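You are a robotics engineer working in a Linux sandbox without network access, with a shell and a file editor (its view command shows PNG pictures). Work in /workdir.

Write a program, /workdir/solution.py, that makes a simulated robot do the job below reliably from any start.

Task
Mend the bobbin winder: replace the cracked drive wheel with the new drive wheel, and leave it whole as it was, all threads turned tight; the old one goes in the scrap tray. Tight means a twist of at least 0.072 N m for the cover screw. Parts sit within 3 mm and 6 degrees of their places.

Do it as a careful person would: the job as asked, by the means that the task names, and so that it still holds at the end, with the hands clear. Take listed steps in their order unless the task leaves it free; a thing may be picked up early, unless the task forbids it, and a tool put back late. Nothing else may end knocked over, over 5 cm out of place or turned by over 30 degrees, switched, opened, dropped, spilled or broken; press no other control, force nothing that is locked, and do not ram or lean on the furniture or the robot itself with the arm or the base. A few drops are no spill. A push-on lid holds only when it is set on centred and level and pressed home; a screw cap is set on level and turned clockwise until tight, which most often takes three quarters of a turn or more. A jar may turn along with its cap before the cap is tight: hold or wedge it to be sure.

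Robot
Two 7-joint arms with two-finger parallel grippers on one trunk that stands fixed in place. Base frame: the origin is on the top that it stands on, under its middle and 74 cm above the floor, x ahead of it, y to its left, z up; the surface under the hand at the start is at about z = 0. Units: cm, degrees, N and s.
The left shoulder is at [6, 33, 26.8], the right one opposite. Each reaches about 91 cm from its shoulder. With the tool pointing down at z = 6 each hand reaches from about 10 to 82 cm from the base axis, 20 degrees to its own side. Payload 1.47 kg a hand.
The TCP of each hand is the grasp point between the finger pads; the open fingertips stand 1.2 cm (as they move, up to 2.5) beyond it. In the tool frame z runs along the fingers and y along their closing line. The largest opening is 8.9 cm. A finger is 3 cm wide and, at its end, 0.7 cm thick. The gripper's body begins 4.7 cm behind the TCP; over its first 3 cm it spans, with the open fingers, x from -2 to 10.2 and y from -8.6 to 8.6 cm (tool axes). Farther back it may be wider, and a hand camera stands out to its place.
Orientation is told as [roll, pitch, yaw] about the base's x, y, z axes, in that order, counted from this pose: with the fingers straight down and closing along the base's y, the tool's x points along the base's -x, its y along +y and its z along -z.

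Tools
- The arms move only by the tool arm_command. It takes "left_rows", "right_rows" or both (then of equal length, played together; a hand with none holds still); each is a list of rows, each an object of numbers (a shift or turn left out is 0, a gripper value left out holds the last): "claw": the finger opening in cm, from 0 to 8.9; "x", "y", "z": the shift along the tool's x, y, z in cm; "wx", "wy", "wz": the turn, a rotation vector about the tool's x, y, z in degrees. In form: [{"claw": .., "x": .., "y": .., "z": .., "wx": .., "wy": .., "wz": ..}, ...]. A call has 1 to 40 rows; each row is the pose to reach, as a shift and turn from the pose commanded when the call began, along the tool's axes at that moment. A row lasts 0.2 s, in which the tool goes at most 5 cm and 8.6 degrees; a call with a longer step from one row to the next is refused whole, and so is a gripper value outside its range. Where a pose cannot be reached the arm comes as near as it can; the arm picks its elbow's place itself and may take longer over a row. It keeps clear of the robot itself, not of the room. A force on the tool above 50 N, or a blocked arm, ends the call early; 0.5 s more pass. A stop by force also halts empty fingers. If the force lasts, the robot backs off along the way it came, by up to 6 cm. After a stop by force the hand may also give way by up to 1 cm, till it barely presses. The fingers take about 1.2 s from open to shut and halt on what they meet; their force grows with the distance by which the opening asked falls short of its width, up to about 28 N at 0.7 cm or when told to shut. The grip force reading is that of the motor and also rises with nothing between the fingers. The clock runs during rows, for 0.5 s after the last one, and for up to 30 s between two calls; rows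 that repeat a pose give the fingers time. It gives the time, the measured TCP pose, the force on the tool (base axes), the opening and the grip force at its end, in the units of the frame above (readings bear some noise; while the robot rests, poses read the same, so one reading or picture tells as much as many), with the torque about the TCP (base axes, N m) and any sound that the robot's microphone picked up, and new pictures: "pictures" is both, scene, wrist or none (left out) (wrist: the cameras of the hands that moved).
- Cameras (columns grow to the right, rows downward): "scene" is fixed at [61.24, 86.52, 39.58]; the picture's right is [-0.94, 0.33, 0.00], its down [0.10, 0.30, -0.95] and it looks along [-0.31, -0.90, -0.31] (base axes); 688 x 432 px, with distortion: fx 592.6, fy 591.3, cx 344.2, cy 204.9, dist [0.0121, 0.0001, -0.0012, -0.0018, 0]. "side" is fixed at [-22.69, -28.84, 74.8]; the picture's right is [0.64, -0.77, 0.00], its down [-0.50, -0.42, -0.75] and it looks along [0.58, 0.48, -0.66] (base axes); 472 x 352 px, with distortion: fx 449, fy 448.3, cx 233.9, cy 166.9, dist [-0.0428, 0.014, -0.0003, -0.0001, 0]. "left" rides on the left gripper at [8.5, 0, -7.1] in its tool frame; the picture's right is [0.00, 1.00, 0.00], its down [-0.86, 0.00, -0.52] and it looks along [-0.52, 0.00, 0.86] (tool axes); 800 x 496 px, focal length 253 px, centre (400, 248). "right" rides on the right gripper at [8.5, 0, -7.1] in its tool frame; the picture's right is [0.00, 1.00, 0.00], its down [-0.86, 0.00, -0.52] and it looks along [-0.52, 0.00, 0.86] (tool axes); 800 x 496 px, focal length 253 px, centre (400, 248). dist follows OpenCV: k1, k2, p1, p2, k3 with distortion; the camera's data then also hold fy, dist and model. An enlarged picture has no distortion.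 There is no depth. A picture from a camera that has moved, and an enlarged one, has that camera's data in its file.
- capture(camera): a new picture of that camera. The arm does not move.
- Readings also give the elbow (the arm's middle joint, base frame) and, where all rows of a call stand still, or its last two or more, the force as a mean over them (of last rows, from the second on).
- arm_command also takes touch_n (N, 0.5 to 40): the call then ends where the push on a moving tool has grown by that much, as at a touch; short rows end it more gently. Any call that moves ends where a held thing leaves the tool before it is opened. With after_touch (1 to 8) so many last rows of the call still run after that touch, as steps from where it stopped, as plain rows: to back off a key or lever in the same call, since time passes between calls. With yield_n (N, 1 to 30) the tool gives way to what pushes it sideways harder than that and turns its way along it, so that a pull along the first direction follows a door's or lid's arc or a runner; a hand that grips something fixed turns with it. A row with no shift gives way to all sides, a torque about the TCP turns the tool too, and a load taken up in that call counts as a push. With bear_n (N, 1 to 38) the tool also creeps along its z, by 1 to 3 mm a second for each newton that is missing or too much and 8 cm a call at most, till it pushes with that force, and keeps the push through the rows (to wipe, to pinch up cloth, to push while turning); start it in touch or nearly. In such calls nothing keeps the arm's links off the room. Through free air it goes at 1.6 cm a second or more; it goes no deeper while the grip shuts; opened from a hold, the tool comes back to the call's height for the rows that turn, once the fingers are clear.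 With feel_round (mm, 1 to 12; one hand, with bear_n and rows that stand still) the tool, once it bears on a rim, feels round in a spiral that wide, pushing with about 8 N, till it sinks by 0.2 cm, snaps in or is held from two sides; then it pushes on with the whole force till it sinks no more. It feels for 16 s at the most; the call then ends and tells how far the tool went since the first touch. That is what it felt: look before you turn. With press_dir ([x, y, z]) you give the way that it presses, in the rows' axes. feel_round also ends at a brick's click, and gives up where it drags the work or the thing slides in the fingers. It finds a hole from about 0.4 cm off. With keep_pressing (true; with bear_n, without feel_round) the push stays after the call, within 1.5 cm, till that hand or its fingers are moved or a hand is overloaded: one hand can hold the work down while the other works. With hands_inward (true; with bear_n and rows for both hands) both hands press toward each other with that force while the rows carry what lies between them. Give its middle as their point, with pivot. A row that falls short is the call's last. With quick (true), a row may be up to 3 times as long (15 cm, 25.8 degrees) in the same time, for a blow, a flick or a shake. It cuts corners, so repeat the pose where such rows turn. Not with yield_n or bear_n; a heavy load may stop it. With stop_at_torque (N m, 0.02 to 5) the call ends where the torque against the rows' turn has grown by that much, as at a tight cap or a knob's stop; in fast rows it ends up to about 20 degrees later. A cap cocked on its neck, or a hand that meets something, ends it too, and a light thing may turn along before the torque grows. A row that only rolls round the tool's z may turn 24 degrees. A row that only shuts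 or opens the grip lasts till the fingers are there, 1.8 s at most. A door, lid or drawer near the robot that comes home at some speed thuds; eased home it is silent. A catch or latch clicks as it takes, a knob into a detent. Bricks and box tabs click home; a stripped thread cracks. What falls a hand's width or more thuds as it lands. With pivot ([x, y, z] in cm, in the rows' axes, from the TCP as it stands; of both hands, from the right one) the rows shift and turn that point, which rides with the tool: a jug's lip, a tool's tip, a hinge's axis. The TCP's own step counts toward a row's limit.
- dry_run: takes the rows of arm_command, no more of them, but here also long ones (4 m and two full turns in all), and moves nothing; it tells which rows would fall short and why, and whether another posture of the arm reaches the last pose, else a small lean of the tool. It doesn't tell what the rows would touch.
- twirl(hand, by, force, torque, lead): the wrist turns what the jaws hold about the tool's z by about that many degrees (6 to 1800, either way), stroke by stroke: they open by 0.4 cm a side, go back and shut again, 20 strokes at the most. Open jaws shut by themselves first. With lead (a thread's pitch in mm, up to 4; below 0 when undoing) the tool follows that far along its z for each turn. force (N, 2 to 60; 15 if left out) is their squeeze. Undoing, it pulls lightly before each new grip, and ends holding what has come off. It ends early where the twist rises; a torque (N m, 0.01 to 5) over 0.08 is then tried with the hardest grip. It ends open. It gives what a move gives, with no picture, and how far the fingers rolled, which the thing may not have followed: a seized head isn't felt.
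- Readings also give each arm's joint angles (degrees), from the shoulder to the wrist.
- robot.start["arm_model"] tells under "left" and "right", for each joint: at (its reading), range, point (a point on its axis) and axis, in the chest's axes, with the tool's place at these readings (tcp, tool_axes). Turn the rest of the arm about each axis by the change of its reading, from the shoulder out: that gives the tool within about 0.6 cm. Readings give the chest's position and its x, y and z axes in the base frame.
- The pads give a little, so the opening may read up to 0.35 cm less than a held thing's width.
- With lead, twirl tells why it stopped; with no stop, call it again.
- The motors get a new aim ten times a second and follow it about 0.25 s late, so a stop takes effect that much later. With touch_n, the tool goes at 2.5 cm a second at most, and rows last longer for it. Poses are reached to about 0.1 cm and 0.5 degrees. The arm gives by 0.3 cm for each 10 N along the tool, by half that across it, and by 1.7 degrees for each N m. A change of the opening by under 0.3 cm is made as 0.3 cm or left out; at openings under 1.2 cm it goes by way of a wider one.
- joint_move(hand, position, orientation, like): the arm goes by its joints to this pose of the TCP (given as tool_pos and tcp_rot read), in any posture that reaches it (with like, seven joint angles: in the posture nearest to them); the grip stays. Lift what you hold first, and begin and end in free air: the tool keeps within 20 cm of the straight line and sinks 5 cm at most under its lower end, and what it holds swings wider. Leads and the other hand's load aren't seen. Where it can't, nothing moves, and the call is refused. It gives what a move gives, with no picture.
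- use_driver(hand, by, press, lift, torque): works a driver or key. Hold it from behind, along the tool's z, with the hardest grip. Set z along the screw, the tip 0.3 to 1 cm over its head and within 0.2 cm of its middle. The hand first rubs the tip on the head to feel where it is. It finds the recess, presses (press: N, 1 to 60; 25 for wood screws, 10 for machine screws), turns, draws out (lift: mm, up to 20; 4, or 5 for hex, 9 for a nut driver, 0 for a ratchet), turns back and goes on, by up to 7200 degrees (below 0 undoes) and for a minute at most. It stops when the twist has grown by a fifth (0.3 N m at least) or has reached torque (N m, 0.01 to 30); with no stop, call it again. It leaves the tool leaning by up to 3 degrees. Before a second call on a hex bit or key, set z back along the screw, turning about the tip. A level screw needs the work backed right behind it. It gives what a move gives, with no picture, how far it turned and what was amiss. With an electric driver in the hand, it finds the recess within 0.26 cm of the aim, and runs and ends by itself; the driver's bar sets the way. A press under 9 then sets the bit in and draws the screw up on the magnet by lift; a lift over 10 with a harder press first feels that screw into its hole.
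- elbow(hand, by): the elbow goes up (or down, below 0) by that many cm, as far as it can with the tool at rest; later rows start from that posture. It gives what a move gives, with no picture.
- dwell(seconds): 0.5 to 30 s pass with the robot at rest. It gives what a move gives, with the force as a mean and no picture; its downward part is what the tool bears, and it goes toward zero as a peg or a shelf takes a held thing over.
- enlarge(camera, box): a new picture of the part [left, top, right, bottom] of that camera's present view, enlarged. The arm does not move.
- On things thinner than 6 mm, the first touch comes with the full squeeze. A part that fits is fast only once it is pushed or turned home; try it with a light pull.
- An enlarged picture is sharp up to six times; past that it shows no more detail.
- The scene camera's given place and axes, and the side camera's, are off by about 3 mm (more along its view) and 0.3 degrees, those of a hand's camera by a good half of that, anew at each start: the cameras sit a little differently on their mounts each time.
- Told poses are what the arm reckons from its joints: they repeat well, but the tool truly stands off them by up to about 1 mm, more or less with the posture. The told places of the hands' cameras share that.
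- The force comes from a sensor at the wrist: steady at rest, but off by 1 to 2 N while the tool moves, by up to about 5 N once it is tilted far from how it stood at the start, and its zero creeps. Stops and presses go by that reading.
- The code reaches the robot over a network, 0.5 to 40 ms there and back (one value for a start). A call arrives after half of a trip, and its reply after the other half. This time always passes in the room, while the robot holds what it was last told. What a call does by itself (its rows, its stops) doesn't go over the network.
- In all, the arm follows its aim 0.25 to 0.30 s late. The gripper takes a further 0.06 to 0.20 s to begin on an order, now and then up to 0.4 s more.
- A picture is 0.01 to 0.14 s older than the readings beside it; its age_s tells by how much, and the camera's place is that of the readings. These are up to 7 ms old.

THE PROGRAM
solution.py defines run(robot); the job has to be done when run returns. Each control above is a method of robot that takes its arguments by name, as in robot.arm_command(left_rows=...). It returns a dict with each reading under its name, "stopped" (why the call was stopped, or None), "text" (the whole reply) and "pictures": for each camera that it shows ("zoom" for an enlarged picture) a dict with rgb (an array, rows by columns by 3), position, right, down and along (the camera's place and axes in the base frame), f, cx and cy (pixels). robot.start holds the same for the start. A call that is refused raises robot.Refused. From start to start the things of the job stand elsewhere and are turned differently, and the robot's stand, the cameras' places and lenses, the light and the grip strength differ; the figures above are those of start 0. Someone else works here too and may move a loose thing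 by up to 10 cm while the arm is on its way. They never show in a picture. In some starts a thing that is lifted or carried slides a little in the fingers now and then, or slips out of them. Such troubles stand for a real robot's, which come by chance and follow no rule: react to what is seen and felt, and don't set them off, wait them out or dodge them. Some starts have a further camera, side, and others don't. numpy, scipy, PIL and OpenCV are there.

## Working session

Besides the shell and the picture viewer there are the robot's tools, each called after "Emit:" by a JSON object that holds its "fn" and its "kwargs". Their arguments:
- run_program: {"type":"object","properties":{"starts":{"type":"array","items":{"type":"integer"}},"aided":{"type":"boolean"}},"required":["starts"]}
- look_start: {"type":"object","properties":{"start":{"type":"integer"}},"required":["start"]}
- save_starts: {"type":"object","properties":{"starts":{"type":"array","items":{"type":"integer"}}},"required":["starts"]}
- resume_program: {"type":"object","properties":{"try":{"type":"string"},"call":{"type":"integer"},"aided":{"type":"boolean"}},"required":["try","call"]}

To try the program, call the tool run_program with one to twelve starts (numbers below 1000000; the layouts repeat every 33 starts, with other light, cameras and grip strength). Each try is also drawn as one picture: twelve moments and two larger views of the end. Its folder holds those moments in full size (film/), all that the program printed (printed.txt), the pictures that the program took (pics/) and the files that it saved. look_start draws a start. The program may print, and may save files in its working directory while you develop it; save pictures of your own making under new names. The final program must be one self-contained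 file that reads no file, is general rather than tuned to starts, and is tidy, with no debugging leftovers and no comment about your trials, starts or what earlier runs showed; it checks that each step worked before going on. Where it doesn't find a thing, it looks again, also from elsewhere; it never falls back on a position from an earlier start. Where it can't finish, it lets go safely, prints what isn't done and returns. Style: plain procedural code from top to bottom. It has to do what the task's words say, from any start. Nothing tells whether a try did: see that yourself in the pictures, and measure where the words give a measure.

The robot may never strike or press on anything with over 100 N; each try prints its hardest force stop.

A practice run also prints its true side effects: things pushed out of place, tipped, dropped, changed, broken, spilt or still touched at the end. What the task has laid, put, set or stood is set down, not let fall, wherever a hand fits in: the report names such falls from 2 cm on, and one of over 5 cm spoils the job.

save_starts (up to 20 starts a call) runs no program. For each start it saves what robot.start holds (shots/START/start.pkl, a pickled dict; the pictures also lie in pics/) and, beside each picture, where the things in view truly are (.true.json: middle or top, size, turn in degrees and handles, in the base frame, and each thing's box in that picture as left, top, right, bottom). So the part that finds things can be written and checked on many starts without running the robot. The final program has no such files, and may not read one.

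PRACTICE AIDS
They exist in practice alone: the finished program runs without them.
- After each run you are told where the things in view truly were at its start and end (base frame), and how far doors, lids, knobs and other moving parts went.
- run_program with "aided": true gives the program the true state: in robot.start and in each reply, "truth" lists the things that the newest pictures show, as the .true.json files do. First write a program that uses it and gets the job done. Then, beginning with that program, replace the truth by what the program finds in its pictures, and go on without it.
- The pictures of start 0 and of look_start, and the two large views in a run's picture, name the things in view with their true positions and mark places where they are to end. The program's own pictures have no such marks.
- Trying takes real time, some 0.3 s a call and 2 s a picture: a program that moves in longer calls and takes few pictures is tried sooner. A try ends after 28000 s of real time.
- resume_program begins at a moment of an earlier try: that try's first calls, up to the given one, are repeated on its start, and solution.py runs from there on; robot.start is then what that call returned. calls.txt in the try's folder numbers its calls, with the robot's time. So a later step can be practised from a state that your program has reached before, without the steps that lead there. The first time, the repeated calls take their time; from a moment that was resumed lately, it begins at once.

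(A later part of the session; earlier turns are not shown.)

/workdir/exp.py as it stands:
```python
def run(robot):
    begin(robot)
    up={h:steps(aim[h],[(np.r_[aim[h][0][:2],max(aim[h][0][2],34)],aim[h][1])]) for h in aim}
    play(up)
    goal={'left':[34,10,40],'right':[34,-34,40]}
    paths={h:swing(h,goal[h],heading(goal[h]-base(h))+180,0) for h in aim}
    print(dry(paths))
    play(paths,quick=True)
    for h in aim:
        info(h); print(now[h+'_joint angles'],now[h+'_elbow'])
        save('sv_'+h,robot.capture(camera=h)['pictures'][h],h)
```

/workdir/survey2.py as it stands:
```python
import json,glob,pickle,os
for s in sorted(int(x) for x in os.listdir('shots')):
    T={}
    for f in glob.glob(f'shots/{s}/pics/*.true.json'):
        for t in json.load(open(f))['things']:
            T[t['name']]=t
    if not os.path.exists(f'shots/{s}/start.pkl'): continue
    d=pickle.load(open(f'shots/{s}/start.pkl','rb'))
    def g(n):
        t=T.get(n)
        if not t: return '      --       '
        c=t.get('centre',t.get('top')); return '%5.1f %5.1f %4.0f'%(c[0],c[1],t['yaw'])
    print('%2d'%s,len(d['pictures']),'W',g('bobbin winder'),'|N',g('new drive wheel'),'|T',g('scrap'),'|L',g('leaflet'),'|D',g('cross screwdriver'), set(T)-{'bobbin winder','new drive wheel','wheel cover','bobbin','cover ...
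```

View /workdir/v/a.png

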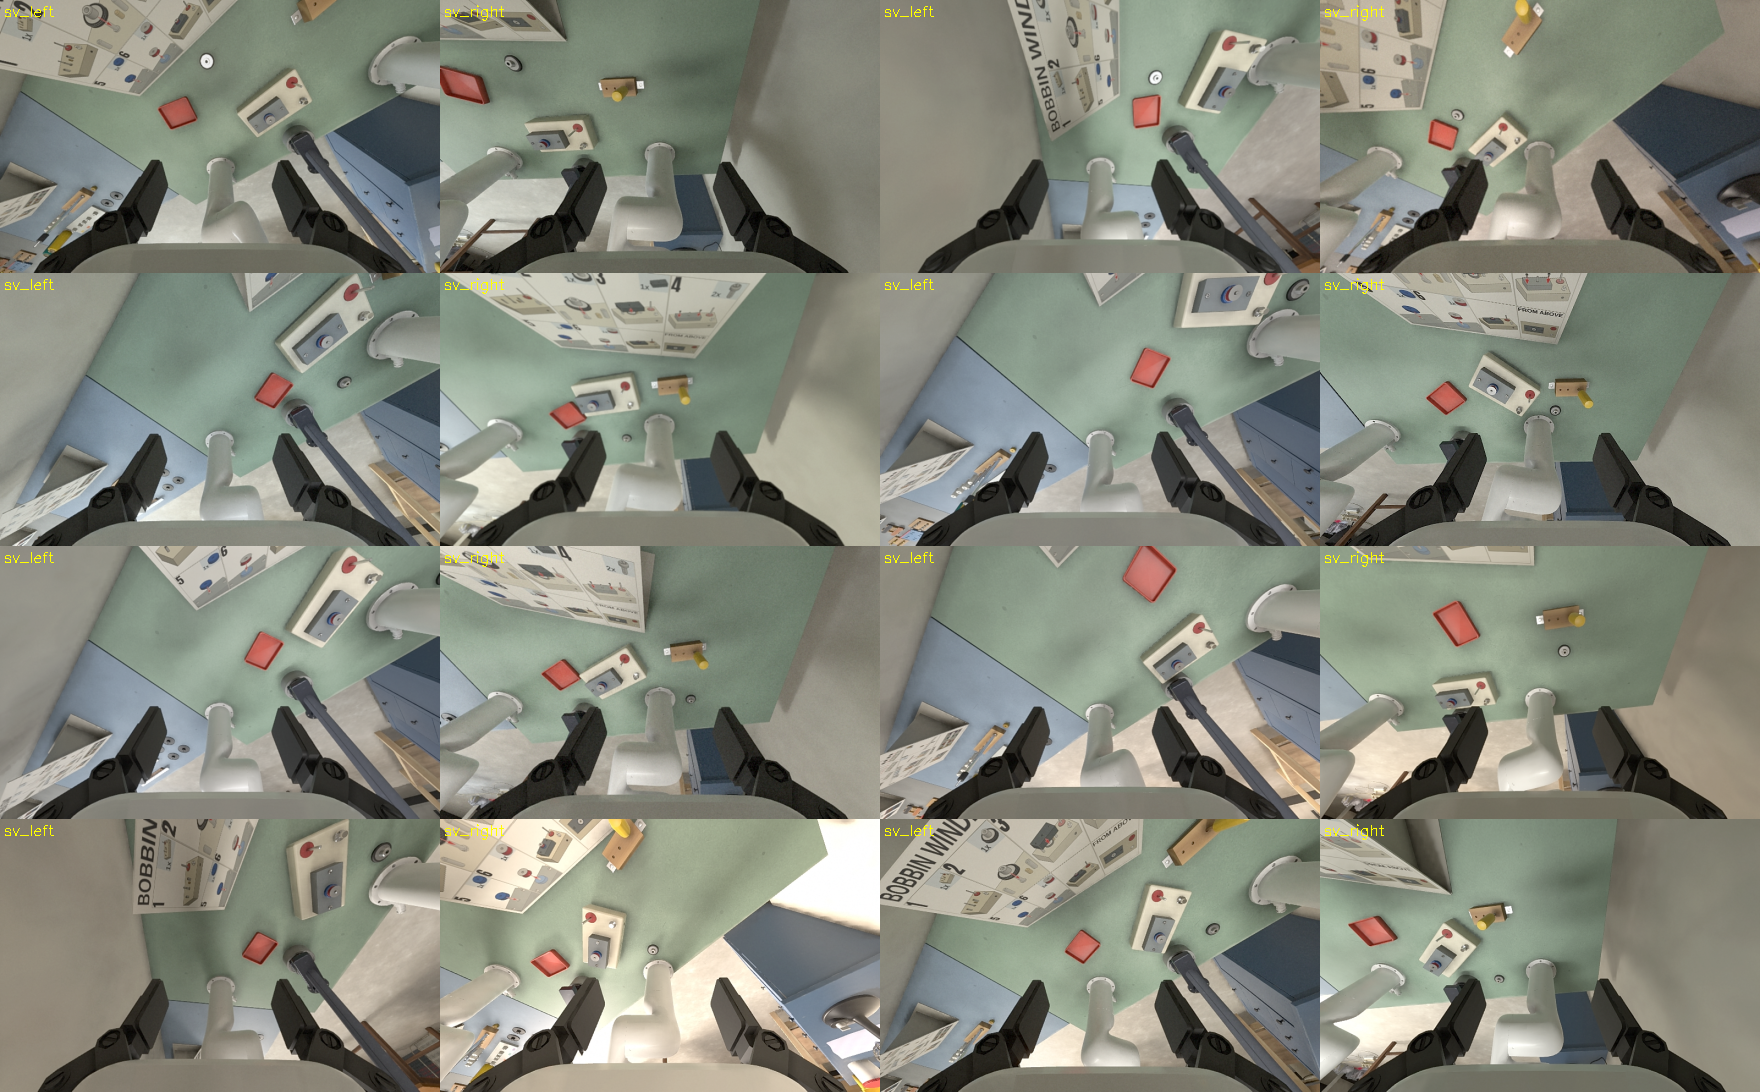

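```bash
cd /workdir && ls && cat build.sh && cat vis.py
```

```text
build.sh
cal1.py
cal2.py
camchk.py
exp.py
lib0.py
mont.py
mot.py
pics
runs
shots
solution.py
start0
survey.py
survey.txt
survey2.py
v
vis.py
#!/bin/bash
# usage: build.sh exp.py
(cat vis.py; grep -v "^from vis" mot.py; cat $1) > solution.py
import numpy as np, cv2
from scipy.spatial.transform import Rotation as Rot
UP=np.array([0.,0.,1.])
def unit(v):
    v=np.asarray(v,float); return v/np.linalg.norm(v,axis=-1,keepdims=True)
def turn(v): return Rot.from_rotvec(v,degrees=True).as_matrix()
def spin(a): return turn([0,0,a])
def camera(pic,mount=np.zeros(6)):
    A=np.column_stack([pic['right'],pic['down'],pic['along']])
    u,_,vt=np.linalg.svd(A); A=u@vt
    return dict(eye=pic['position']+A@mount[:3],axes=A@turn(mount[3:6]),f=pic['f'],c=np.array([pic['cx'],pic['cy']])-.5,size=pic['rgb'].shape[1::-1])
def project(cam,P):
    d=(P-cam['eye'])@cam['axes']
    return cam['c']+cam['f']*d[...,:2]/np.maximum(d[...,2:],1e-3)
def lathe(at,profile,rings=(),sides=(),R=np.eye(3),bores=()):
    return dict(at=np.asarray(at,float),R=R,profile=np.asarray(profile,float),rings=rings,sides=sides,bores=bores)
def box(at,R,lo,hi,lines=''):
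    return dict(at=np.asarray(at,float),R=R,lo=np.asarray(lo,float),hi=np.asarray(hi,float),lines=lines)
def outline(s,eye):
    P,T=[np.zeros((0,3))],[np.zeros((0,3))]
    if 'profile' in s:
        for r,z,n in s['rings']:
            a=np.linspace(0,2*np.pi,n,endpoint=False); c,d=np.cos(a),np.sin(a)
            P.append(np.c_[r*c,r*d,z+0*a]); T.append(np.c_[-d,c,0*a])
        e=(eye-s['at'])@s['R']
        for r,z0,z1,n in s['sides']:
            for sg in(-1,1):
                a=np.arctan2(e[1],e[0])+sg*np.arccos(min(1,r/np.hypot(e[0],e[1])))
                z=np.linspace(z0,z1,n)
                P.append(np.c_[r*np.cos(a)+0*z,r*np.sin(a)+0*z,z]); T.append(np.tile(UP,(n,1)))
    else:
        (x0,y0,z0),(x1,y1,z1)=s['lo'],s['hi']
        C=np.array([[x0,y0],[x1,y0],[x1,y1],[x0,y1]])
        seg=[]
        for i in range(4):
            if 't' in s['lines']: seg.append(([*C[i-1],z1],[*C[i],z1],40 if i%2 else 24))
            if 'b' in s['lines']: seg.append(([*C[i-1],z0],[*C[i],z0],30 if i%2 else 16))
            if 'v' in s['lines']: seg.append(([*C[i],z0],[*C[i],z1],8))
        for a,b,n in seg:
            a,b=np.array(a),np.array(b); t=np.linspace(.06,.94,n)[:,None]
            P.append(a+t*(b-a)); T.append(np.tile(unit(b-a),(n,1)))
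    return s['at']+np.vstack(P)@s['R'].T,np.vstack(T)@s['R'].T
def inside(s,P,margin=0.):
    q=(P-s['at'])@s['R']
    if 'profile' in s:
        r,z=s['profile'].T
        rad=np.hypot(q[...,0],q[...,1])
        return (q[...,2]>z[0]-margin)&(q[...,2]<z[-1]+margin)&(rad<np.interp(q[...,2],z,r)+margin)
    return np.all((q>s['lo']-margin)&(q<s['hi']+margin),axis=-1)
STEPS=np.r_[np.arange(.03,1,.03),np.arange(1,4,.06),np.arange(4,14,.2)]
def seen(solids,P,cam):
    ray=P[:,None]+unit(cam['eye']-P)[:,None]*STEPS[:,None]
    ok=np.ones(len(P),bool)
    for s in solids: ok&=~inside(s,ray,-.004).any(1)
    p=project(cam,P)
    return ok&np.all((p>4)&(p<np.array(cam['size'])-5),1)
def outlines(solids,cam):
    o=[outline(s,cam['eye']) for s in solids]
    return np.vstack([a for a,_ in o]),np.vstack([b for _,b in o])
def tone(pic):
    if 'tone' not in pic: pic['tone']=cv2.GaussianBlur(np.sqrt(pic['rgb'].astype(np.float32)/255+.01),(0,0),.9)
    return pic['tone']
def sample(img,p):
    p=p.astype(np.float32)
    return cv2.remap(img,p[...,0].reshape(len(p),-1),p[...,1].reshape(len(p),-1),cv2.INTER_LINEAR,borderMode=cv2.BORDER_REPLICATE).reshape(p.shape[:-1]+img.shape[2:])
def normals(cam,P,T):
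    p=project(cam,P); t=unit(project(cam,P+.01*T)-p+1e-9)
    return p,t,np.c_[-t[:,1],t[:,0]]
def edge_profile(pic,p,t,n,reach):
    d=np.arange(-reach-1,reach+1.01,.5)
    v=sample(tone(pic),p[:,None,None]+d[:,None,None]*n[:,None,None]+np.array([-2,0,2.])[:,None]*t[:,None,None]).mean(2)
    return d[2:-2],np.linalg.norm(v[:,4:]-v[:,:-4],axis=-1)/2
def fit(pics,scene,x0,slack,reaches=(12,8,5,3,3)):
    """scene(x,i)->(cam,solids). slack: prior sigma."""
    x0=np.array(x0,float); x=x0.copy(); slack=np.array(slack,float); free=np.flatnonzero(slack>0)
    for reach in reaches:
        J,res,w,dbg=[],[],[],[]
        for i,pic in enumerate(pics):
            cam,solids=scene(x,i); P,T=outlines(solids,cam); ok=seen(solids,P,cam)
            if not ok.any(): dbg.append(None); continue
            p,t,n=normals(cam,P[ok],T[ok])
            d,g=edge_profile(pic,p,t,n,reach)
            peak=(g[:,1:-1]>=g[:,:-2])&(g[:,1:-1]>g[:,2:])
            k=1+np.argmax(peak*np.sqrt(g[:,1:-1])*np.exp(-.8*(d[1:-1]/reach)**2),1); m=np.arange(len(k))
            a,b,c=g[m,k-1],g[m,k],g[m,k+1]
            off=d[k]+.25*(c-a)/np.maximum(2*b-a-c,1e-9).clip(np.abs(c-a)+1e-9)
            cols=[]
            for j in free:
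                y=x.copy(); y[j]+=1e-3; cam2,s2=scene(y,i)
                cols.append(((project(cam2,outlines(s2,cam2)[0][ok])-p)*n).sum(1)/1e-3)
            J.append(np.array(cols).T); res.append(off); w.append(peak.any(1)*np.clip(b/.02,0,1)**2); dbg.append((p,n,off,w[-1]))
        if not J: return x,0.,None
        J,res,w=np.vstack(J),np.concatenate(res),np.concatenate(w)
        dx=np.zeros(len(free)); pr=1/slack[free]**2
        for scale in np.geomspace(reach,max(.7,reach/5),6):
            u=w/(1+((res-J@dx)/scale)**2)**2/(4*scale**2)
            dx=np.linalg.solve(J.T@(J*u[:,None])+np.diag(pr),J.T@(u*res)+pr*(x0-x)[free])
        x[free]+=dx
    e=res-J@dx
    fit.dbg=dbg; fit.sd=np.sqrt(np.diag(np.linalg.inv(J.T@(J*u[:,None])+np.diag(pr)))); fit.rms=np.sqrt((u*e**2).sum()/u.sum())
    return x,float(np.mean((w>.1)&(np.abs(e)<1.2)))
def draw(pics,scene,x,name='v/a.png',cols=2,sc=1):
    out=[]
    for i,pic in enumerate(pics):
        im=(255*(pic['rgb'][...,::-1]/255.)**.7).astype(np.uint8).copy()
        im=cv2.resize(im,None,fx=sc,fy=sc,interpolation=cv2.INTER_CUBIC)
        cam,s=scene(x,i); P,T=outlines(s,cam); ok=seen(s,P,cam)
        for p in project(cam,P[ok]): cv2.circle(im,tuple(int(v) for v in np.round(((p+.5)*sc-.5)*16)),12,(0,255,255),-1,cv2.LINE_AA,4)
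        out.append(im)
    H=max(i.shape[0] for i in out);W=max(i.shape[1] for i in out)
    out=[np.pad(i,((0,H-i.shape[0]),(0,W-i.shape[1]),(0,0))) for i in out]
    while len(out)%cols: out.append(out[0]*0)
    cv2.imwrite(name,np.vstack([np.hstack(out[i:i+cols]) for i in range(0,len(out),cols)]))
```

```bash
cd /workdir && cat mot.py && cat exp.py && cat cal1.py && cat cal2.py && cat mont.py && python3 survey2.py
```

```text
import numpy as np, cv2
from scipy.spatial.transform import Rotation as Rot
from vis import *
DOWN=np.diag([-1.,1.,-1.])
now={}; aim={}; bot=[None]
def begin(robot):
    bot[0]=robot; now.update(robot.start)
    for h in('left','right'): aim[h]=pose(h)
def pose(h): return np.array(now[h+'_tool_pos'],float),Rot.from_euler('xyz',now[h+'_tcp_rot'],degrees=True).as_matrix()@DOWN
def force(h): return np.array(now[h+'_ft_force'],float)
def rotvec(R): return Rot.from_matrix(R).as_rotvec(degrees=True)
def wrap(a): return (a+180)%360-180
def heading(v): return np.degrees(np.arctan2(v[1],v[0]))
def attitude(yaw,lean=0.): return spin(yaw)@turn([0,lean,0])@DOWN
def yaw_of(R): return heading(R[:,1])-90
def base(h): return np.array([6,33 if h=='left' else -33,0.])
def steps(start,poses,shift=4.8,swing=8.4):
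    out=[]; p0,R0=start
    for p,R in poses:
        w=rotvec(R0.T@R); n=int(max(1,np.ceil(np.linalg.norm(p-p0)/shift),np.ceil(np.linalg.norm(w)/swing)))
        out+=[(p0+(p-p0)*k/n,R0@turn(w*k/n)) for k in range(1,n+1)]; p0,R0=p,R
    return out
def as_rows(h,poses,claw=None):
    p0,R0=aim[h]; rows=[]; last=np.zeros(3)
    for p,R in poses:
        w=rotvec(R0.T@R); other=w*(1-360/max(np.linalg.norm(w),1e-9))
        last=min(w,other,key=lambda v:np.linalg.norm(v-last))
        row=dict(zip(('x','y','z','wx','wy','wz'),np.round(np.r_[(p-p0)@R0,last],4).tolist()))
        if claw is not None: row['claw']=float(claw)
        rows.append(row)
    return rows
def play(paths,claw={},**opt):
    n=max(map(len,paths.values())); paths={h:list(v)+[v[-1]]*(n-len(v)) for h,v in paths.items()}
    for k in range(0,n,40):
        r=bot[0].arm_command(**{h+'_rows':as_rows(h,v[k:k+40],claw.get(h)) for h,v in paths.items()},**opt); now.update(r)
        for h,v in paths.items():
            (p,R),(q,Q)=v[k:k+40][-1],pose(h)
            w=rotvec(R.T@Q)
            if r['stopped'] or 'bear_n' in opt: aim[h]=q,(R if np.linalg.norm(w)<.7 else Q)
            elif np.linalg.norm(force(h))>2.5: aim[h]=p,R
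            elif np.linalg.norm(q-p)>.4 or np.linalg.norm(w)>1.5: aim[h]=q,Q
            else: aim[h]=p+.15*(q-p),R@turn(.1*w)
        if r['stopped']: break
    return r['stopped']
def move(h,p,R=None,claw=None,shift=4.8,hold=0,**opt):
    R=aim[h][1] if R is None else R
    path=steps(aim[h],[(np.array(p,float),R)],shift,20 if opt.get('quick') else 8.4)
    return play({h:path+path[-1:]*hold},{h:claw},**opt)
def roll_of(h,p,R):
    """wrist roll: 0 with camera facing away from own base"""
    return wrap(yaw_of(R)-heading(p-base(h))-180)
def swing(h,p,yaw,lean=0.,start=None):
    p0,R0=start or aim[h]; b=base(h); p=np.array(p,float)
    a0=heading(p0-b); a1=a0+wrap(heading(p-b)-a0)
    r0=roll_of(h,p0,R0)
    if start is None:
        j=now[h+'_joint angles'][6]*(1 if h=='left' else -1); r0=j+wrap(r0-j)
    r1=wrap(yaw-a1-180); y0=a0+r0+180; y1=a1+r1+180
    l0=rotvec(spin(-y0)@R0@DOWN)
    n=int(max(1,np.ceil(np.linalg.norm(p-p0)/4.6),np.ceil(np.hypot(y1-y0,lean-l0[1])/18)))
    return [(p0+(p-p0)*t,spin(y0+(y1-y0)*t)@turn(l0+t*(np.array([0,lean,0])-l0))@DOWN) for t in np.arange(1,n+1)/n]
def dry(paths):
    n=max(map(len,paths.values())); paths={h:list(v)+[v[-1]]*(n-len(v)) for h,v in paths.items()}
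    return bot[0].dry_run(**{h+'_rows':as_rows(h,v) for h,v in paths.items()})['text']
def info(h,tag=''):
    r=now
    print(tag,'t',r['time_s'],r[h+'_tool_pos'],r[h+'_tcp_rot'],'F',r[h+'_ft_force'],'T',r[h+'_wrist_torque'],'w',r[h+'_width'],(r['stopped'] or '')[:70],[l for l in r['text'].split('\n') if not l.startswith(('left','right','chest','time','stopped','taken'))] or '')
def save(name,pic,h=None):
    import pickle
    if h: pic['state']={k:v for k,v in now.items() if k.startswith(h)}
    pic={k:v for k,v in pic.items() if k!='tone'}
    cv2.imwrite(name+'.png',cv2.cvtColor(pic['rgb'],cv2.COLOR_RGB2BGR)); pickle.dump(pic,open(name+'.pkl','wb'))
def close_up(h,P,mount=np.zeros(6),margin=6):
    p,R=pose(h); A=R@np.array([[0,-.856,-.517],[1,0,0],[0,-.517,.856]])
    cam=dict(eye=p+R@[8.5,0,-7.1],axes=A,f=253.2,c=np.array([400,248.]))
    q=project(cam,np.array(P,float)); lo,hi=q.min(0)-margin,q.max(0)+margin
    half=max((hi-lo)[0]/800,(hi-lo)[1]/496,1/6)*np.array([400,248]); half=np.minimum(half,[400,248]); mid=np.clip((lo+hi)/2,half,[800,496]-half)
    return bot[0].enlarge(camera=h,box=[int(v) for v in np.round(np.r_[mid-half,mid+half])])['pictures']['zoom']
def around(at,r,z0,z1): return [[at[0]+a*r,at[1]+b*r,z] for a,b in((1,0),(-1,0),(0,1),(0,-1),(.7,.7),(-.7,.7),(.7,-.7),(-.7,-.7)) for z in(z0,z1)]
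def run(robot):
    begin(robot)
    up={h:steps(aim[h],[(np.r_[aim[h][0][:2],max(aim[h][0][2],34)],aim[h][1])]) for h in aim}
    play(up)
    goal={'left':[34,10,40],'right':[34,-34,40]}
    paths={h:swing(h,goal[h],heading(goal[h]-base(h))+180,0) for h in aim}
    print(dry(paths))
    play(paths,quick=True)
    for h in aim:
        info(h); print(now[h+'_joint angles'],now[h+'_elbow'])
        save('sv_'+h,robot.capture(camera=h)['pictures'][h],h)
from vis import *
import pickle
np.set_printoptions(precision=3,suppress=True,linewidth=200)
pics=[pickle.load(open(f'runs/{f}.pkl','rb')) for f in ['004_start0/g0','004_start0/g1','004_start0/g2','003_start0/w2']]
names='mx my mz rx ry rz x y z yaw  L W cx cy  rb zb rc zc0 zs'.split()
x0=[0,0,0,0,0,0,18.5,4.2,0,-88, 5.4,2.9,0,0, 1.25,10.5,1.5,8.5,11]
sl=[.2,.2,.2,.2,.2,.2,.2,.2,.0,2, .1,.1,.05,.05,.1,.1,.1,.1,.1]
def scene(x,i):
    at=x[6:9];R=spin(x[9]);L,W,cx,cy,rb,zb,rc,zc0,zs=x[10:]
    return camera(pics[i],x[:6]),[box(at,R,[-L+cx,-W+cy,5.5],[L+cx,W+cy,8.4],'tbv'),
      lathe(at,[(rb,9.4),(rb,zb)],[(rb,zb,60)]),lathe(at,[(rc,8.5),(rc,9.4)],[(rc,zc0,60)],[(rc,8.7,9.2,6)]),
      lathe(at,[(.25,8),(.25,zs-.1),(.15,zs)],[(.25,zs-.1,20),(.15,zs,14)])]
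x,q=fit(pics,scene,x0,sl,(20,14,8,5,3,3)); print(q,fit.rms); print(dict(zip(names,np.round(x,3).tolist()))); print(fit.sd)
draw(pics,scene,x)
from vis import *
from lib0 import rot_of
import pickle
np.set_printoptions(precision=3,suppress=True,linewidth=200)
M=np.array([-.04,-.228,.311,-.05,.035,0])
pics=[pickle.load(open(f'runs/{f}.pkl','rb')) for f in ['009_start0/d0','009_start0/d1','009_start0/d2','009_start0/d3','009_start0/d4','009_start0/s1']]
names='x y z tx ty  hx hy hz htx hty  rs zd zh0 rh zh1 rt sx sy'.split()
x0=[34.0,-24.1,.5,0,1,  .2,0,12.25,0,1, .28,1.3,7.4,1.3,14.1,1.05,0,0]
sl=[.3,.3,0.01,1,1, .3,.3,.02,1,1, .05,.3,.3,.02,.3,.1,1,1]
def driver(at,R,rs,zd,zh0,rh,zh1,rt):
    return lathe(at,[(.05,0),(rs,.4),(rs,zh0-.45),(1,zh0-.44),(rh,zh0),(rh,zh1),(rt,14.6)],[(rs,zd,24),(rh,zh0,50),(rt,14.6,50)],[(rs,.7,6,24),(rh,zh0+.2,zh1-.2,20)],R)
st=pics[2]['state']
def scene(x,i):
    cam=camera(pics[i],M)
    if i<2: return cam,[driver(x[:3],turn([x[3],x[4],0]),*x[10:16]),box([0,0,0],np.eye(3),[0,-50,0],[50,0,4.])]
    s=pics[i].get('state',st); p=np.array(s['right_tool_pos']);R=rot_of(s['right_tcp_rot'])
    if i==5: cam=camera(pics[i],np.r_[x[16:18],0,0,0,0])
    else:
        A=np.column_stack([pics[i]['right'],pics[i]['down'],pics[i]['along']])
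    return cam,[driver(p+R@x[5:8],R@np.diag([-1,1,-1])@turn([x[8],x[9],0]),*x[10:16]),box(p,R,[-1.5,1.3,-5],[1.5,2.5,2.5]),box(p,R,[-1.5,-2.5,-5],[1.5,-1.3,2.5])]
x,q=fit(pics,scene,x0,sl,(24,20,14,8,5,3,3)); print(q,fit.rms); print(dict(zip(names,np.round(x,3).tolist()))); print(fit.sd)
draw(pics,scene,x,cols=3)
im=cv2.imread('v/a.png'); cv2.imwrite('v/a.png',np.vstack([np.hstack([im[r*496:r*496+496,c*800+200:c*800+600] for r in range(2) for c in range(3)])]))
import sys,cv2,numpy as np
# usage: mont.py cols scale files...
cols=int(sys.argv[1]); sc=float(sys.argv[2]); ims=[cv2.imread(f) for f in sys.argv[3:]]
H=max(i.shape[0] for i in ims);W=max(i.shape[1] for i in ims)
out=[]
for f,i in zip(sys.argv[3:],ims):
    i=np.pad(i,((0,H-i.shape[0]),(0,W-i.shape[1]),(0,0)))
    i=(255*(i/255.)**0.7).astype(np.uint8)
    i=cv2.resize(i,None,fx=sc,fy=sc,interpolation=cv2.INTER_AREA if sc<1 else cv2.INTER_CUBIC)
    cv2.putText(i,f.split('/')[-1][:-4],(3,16),0,0.5,(0,255,255),1); out.append(i)
while len(out)%cols: out.append(out[0]*0)
cv2.imwrite('/workdir/v/a.png',np.vstack([np.hstack(out[i:i+cols]) for i in range(0,len(out),cols)]))
 0 4 W  18.6   1.2  -88 |N  41.3   9.1   -4 |T  35.8  27.7 -109 |L  56.7  11.9  -93 |D  34.1 -24.1  -90  [49, 41, 30, 46, -1, 34]
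 1 4 W  31.4 -21.0  -55 |N  36.6 -41.3 -155 |T  11.2  -7.8  -83 |L  57.1  -1.5  -51 |D  53.9 -33.4  -47  [45, -9, 28, 39, -51, 35]
 2 4 W  14.2 -17.8  -50 |N  24.4  -4.5 -119 |T  16.5   3.5  -30 |L  49.7   3.1  -35 |D  49.2 -31.6  -45  [38, -7, 36, 39, -51, 30]
 3 4 W  31.3 -11.2  -47 |N  28.4 -32.7   72 |T  15.6 -16.6  -53 |L  51.2   4.9  -44 |D  51.9 -30.0  -41  [46, 0, 36, 46, -45, 34]
 4 4 W  26.6 -24.9    7 |N  43.4 -45.5  -72 |T  12.9  -6.0  -13 |L  51.4  -1.7  -37 |D  57.4 -30.6  -41  [46, -1, 32, 33, -44, 28]
 5 4 W  29.6 -14.6  -23 |N  12.5 -40.7  105 |T  18.8   5.2  -63 |L  51.2  -0.8  -58 |D  44.9 -35.2  -52  [46, 2, 31, 41, -51, 30]
 6 4 W  31.5 -20.8   -6 |N  36.5 -39.7  -48 |T  31.4   3.1  -20 |L  58.2   4.4  -38 |D  59.7 -30.0  -39  [39, -5, 33, 29, -41, 27]
 7 4 W  34.6 -14.1  -24 |N  26.5 -37.1 -106 |T  15.3  -1.0  -49 |L  54.8  -2.1  -44 |D  52.8 -33.6  -51  [46, -2, 29, 41, -47, 31]
 8 4 W  34.6 -17.0   -3 |N  38.2 -45.8   40 |T  16.9  -3.8  -58 |L  47.0  11.9  -39 |D  51.2 -29.6  -42  [39, -6, 31, 55, -33, 31]
 9 4 W  20.2 -21.0  -74 |N  32.8 -12.4   27 |T  28.2   1.5  137 |L  57.4  -1.3  -49 |D  52.0 -28.2  -45  [39, -5, 28, 38, -41, 31]
10 4 W  17.1 -19.7  -49 |N  42.1 -38.2 -156 |T  24.1  -5.8  -30 |L  50.7   2.9  -59 |D  54.9 -30.6  -40  [46, -1, 34, 43, -47, 33]
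11 4 W  37.0 -19.7  -36 |N  47.0 -39.3   64 |T  19.2  -4.5  -66 |L  48.9  -2.3  -34 |D  53.9 -29.1  -40  [46, -1, 30, 37, -52, 30]
12 4 W  32.9 -13.7   -4 |N  40.5 -38.9 -108 |T  16.5  -2.0  -27 |L  52.5   9.0  -30 |D  52.3 -24.5  -38  [46, -2, 34, 35, -31, 37]
13 4 W  22.1 -15.9  -83 |N  -0.2 -18.2  -47 |T  13.0   2.7  -66 |L  45.0 -25.6  -96 |D  25.2 -40.6  -85  [32, -5, 37, 40, -50, 27]
14 4 W  23.5  -8.6   -2 |N  26.7 -28.1 -121 |T  11.4  14.0  -82 |L  44.6   3.1  -47 |D  42.5 -24.9  -46  [53, 4, 29, 39, -26, 30]
15 4 W  24.1 -23.5   11 |N  29.3 -44.9   14 |T   9.3 -11.3  -47 |L  44.3   7.7  -54 |D  52.9 -29.9  -38  [46, -2, 28, 39, -44, 29]
16 4 W  20.0 -18.9  -92 |N  35.0 -32.3   44 |T  26.7   8.9  -70 |L  54.6  -9.0  -42 |D  50.2 -32.8  -51  [53, -2, 27, 39, -51, 29]
18 4 W  27.3 -23.9 -105 |N   9.7 -16.5  -28 |T  20.9  -2.6   34 |L  49.9 -17.9  -90 |D  24.0 -46.9  -89  [46, -1, 36, 34, -50, 37]
20 4 W  14.0   6.9  -82 |N  18.9 -16.9  166 |T  29.3  24.6  -82 |L  55.3  -1.8  -74 |D  38.2 -24.0  -85  [38, 51, 33, 46, 0, 29]
21 4 W  25.3 -22.8 -128 |N  13.9 -39.6  129 |T  20.7   0.0  -59 |L  50.2 -20.4  -99 |D  24.1 -46.7  -91  [46, -3, 26, 42, -49, 32]
22 4 W  20.1 -17.4  -63 |N       --        |T  18.8   3.2  -63 |L  47.0 -10.6 -103 |D  27.5 -44.7  -84  [45, -9, 28, 38, -39, 31]
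23 4 W  32.5 -20.4  -15 |N  30.4 -39.7   95 |T  15.1  -3.6  -82 |L  50.1   0.1  -50 |D  51.9 -35.7  -46  [32, -5, 37, 44, -46, 28]
24 4 W  13.3  -5.5  -84 |N  26.8 -42.0    6 |T  36.6  -8.8 -161 |L  61.0 -12.9  -94 |D  37.9 -42.7  -84  [61, 10, 27, 42, -29, 26]
25 4 W  26.2 -22.7  -91 |N  40.9 -39.8 -127 |T  15.2  -1.9  -12 |L  50.7  -9.5  -50 |D  51.1 -30.9  -42  [46, -8, 29, 35, -54, 36]
26 4 W  31.2 -15.1  -64 |N  14.4 -12.4  126 |T  17.3   8.5  -52 |L  53.1  -9.2  -83 |D  30.3 -42.5  -84  [32, 3, 37, 47, -47, 33]
27 4 W  33.6  -5.0  -44 |N  13.3 -15.9  -30 |T  13.7  10.1  -16 |L  56.3   4.5  -41 |D  51.6 -27.5  -45  [37, 13, 35, 44, -23, 33]
28 4 W  23.9 -16.6  -64 |N  32.0 -34.6  -85 |T  18.5   6.8  -56 |L  50.7  -8.9  -95 |D  26.0 -45.1  -88  [46, -3, 29, 36, -45, 34]
29 4 W  22.9 -14.8  -17 |N  16.7 -31.3 -167 |T  12.3   9.3  -66 |L  50.7  -2.8  -60 |D  49.9 -27.4  -46  [32, -3, 37, 35, -54, 35]
30 4 W  18.7  -0.3  -48 |N   2.3 -14.5 -156 |T  26.2  25.3  -79 |L  49.9  12.7 -100 |D  31.4 -19.7  -85  [52, 37, 26, 39, -7, 32]
31 4 W  23.6 -19.5  -99 |N  28.4 -38.7   54 |T  14.7   6.2  -65 |L  49.4  -5.0  -60 |D  48.3 -32.7  -51  [32, -3, 37, 43, -47, 27]
32 4 W  23.7 -20.1  -96 |N  44.8 -17.6  -48 |T  23.4   9.6  -59 |L  59.4  -7.5  -55 |D  52.3 -31.7  -48  [39, -5, 30, 36, -39, 36]
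50 4 W  15.1 -19.0  -25 |N  35.4 -14.0  -37 |T  21.1   5.4   44 |L  48.8   3.6  -55 |D  46.7 -30.5  -51  [46, -1, 26, 42, -45, 37]
```

View /workdir/start0/pics/000_scene.png

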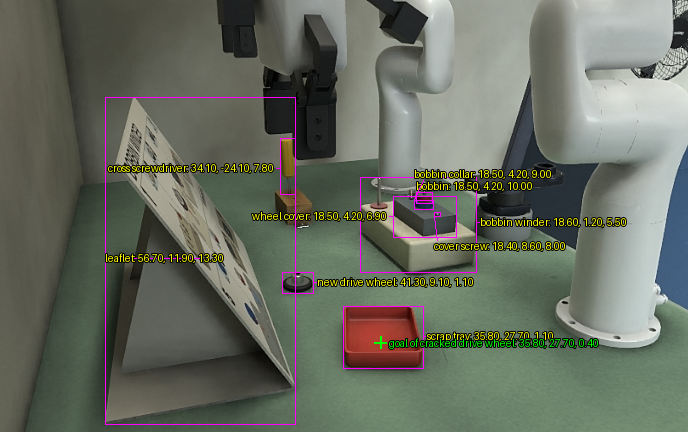

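```bash
cd /workdir && ls runs runs/013_start5 && python3 mont.py 2 1 runs/013_start5/sv_left.png runs/013_start5/sv_right.png runs/013_start13/sv_left.png runs/013_start13/sv_right.png; cat shots/5/pics/*scene.true.json | head -80; ls shots/5/pics
```

```text
runs:
003_start0
004_start0
005_start0
006_start0
007_start0
008_start0
009_start0
010_start0
011_start0
012_start0
013_start0
013_start13
013_start2
013_start20
013_start21
013_start22
013_start24
013_start29
013_start30
013_start32
013_start5
013_start8

runs/013_start5:
calls.txt
film
film.png
pics
printed.txt
solution.py
sv_left.pkl
sv_left.png
sv_right.pkl
sv_right.png
{"time_s": 0.0, "things": [{"name": "bobbin winder", "centre": [29.6, -14.6, 5.5], "size": [20.0, 12.0, 11.0], "yaw": -23.0, "tilt": 0, "foot_top_z": [0.0, 11.0], "box": [270, 191, 398, 275]}, {"name": "new drive wheel", "centre": [12.5, -40.7, 1.1], "size": [4.4, 4.4, 2.1], "yaw": 105.0, "tilt": 0, "foot_top_z": [0.0, 2.1], "box": [225, 354, 261, 382]}, {"name": "wheel cover", "centre": [26.9, -13.5, 6.9], "size": [10.8, 5.8, 2.9], "yaw": -23.0, "tilt": 0, "foot_top_z": [5.5, 8.4], "box": [282, 198, 353, 234]}, {"name": "bobbin", "centre": [26.9, -13.5, 10.0], "size": [2.6, 2.4, 1.1], "yaw": -23.0, "tilt": 0, "foot_top_z": [9.4, 10.5], "box": [310, 194, 326, 207]}, {"name": "cover screw", "centre": [30.9, -15.2, 8.0], "size": [0.9, 0.9, 1.6], "yaw": -23.0, "tilt": 0, "foot_top_z": [7.2, 8.8], "box": [341, 207, 347, 212]}, {"name": "bobbin collar", "centre": [26.9, -13.5, 9.0], "size": [3.0, 2.9, 0.9], "yaw": -23.0, "tilt": 0, "foot_top_z": [8.5, 9.4], "box": [309, 202, 327, 212]}, {"name": "scrap", "top": [18.8, 5.2, 0.4], "size": [10.4, 8.4], "yaw": -63.0}, {"name": "leaflet", "centre": [51.2, -0.8, 13.3], "size": [42.0, 19.3, 26.5], "yaw": -58.0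, "tilt": 0, "foot_top_z": [0.0, 26.5], "box": [323, 55, 548, 264]}, {"name": "cross screwdriver", "centre": [44.9, -35.2, 7.8], "size": [2.6, 2.6, 14.6], "yaw": -52.0, "tilt": 1, "foot_top_z": [0.5, 15.1], "box": [461, 219, 485, 293]}, {"name": "scrap tray", "centre": [18.8, 5.2, 1.1], "size": [11.0, 9.0, 2.2], "yaw": -63.0, "tilt": 0, "foot_top_z": [0.0, 2.2], "box": [231, 185, 292, 223]}]}000_left.json
000_left.png
000_left.true.json
000_right.json
000_right.png
000_right.true.json
000_scene.json
000_scene.png
000_scene.true.json
000_side.json
000_side.png
000_side.true.json
```

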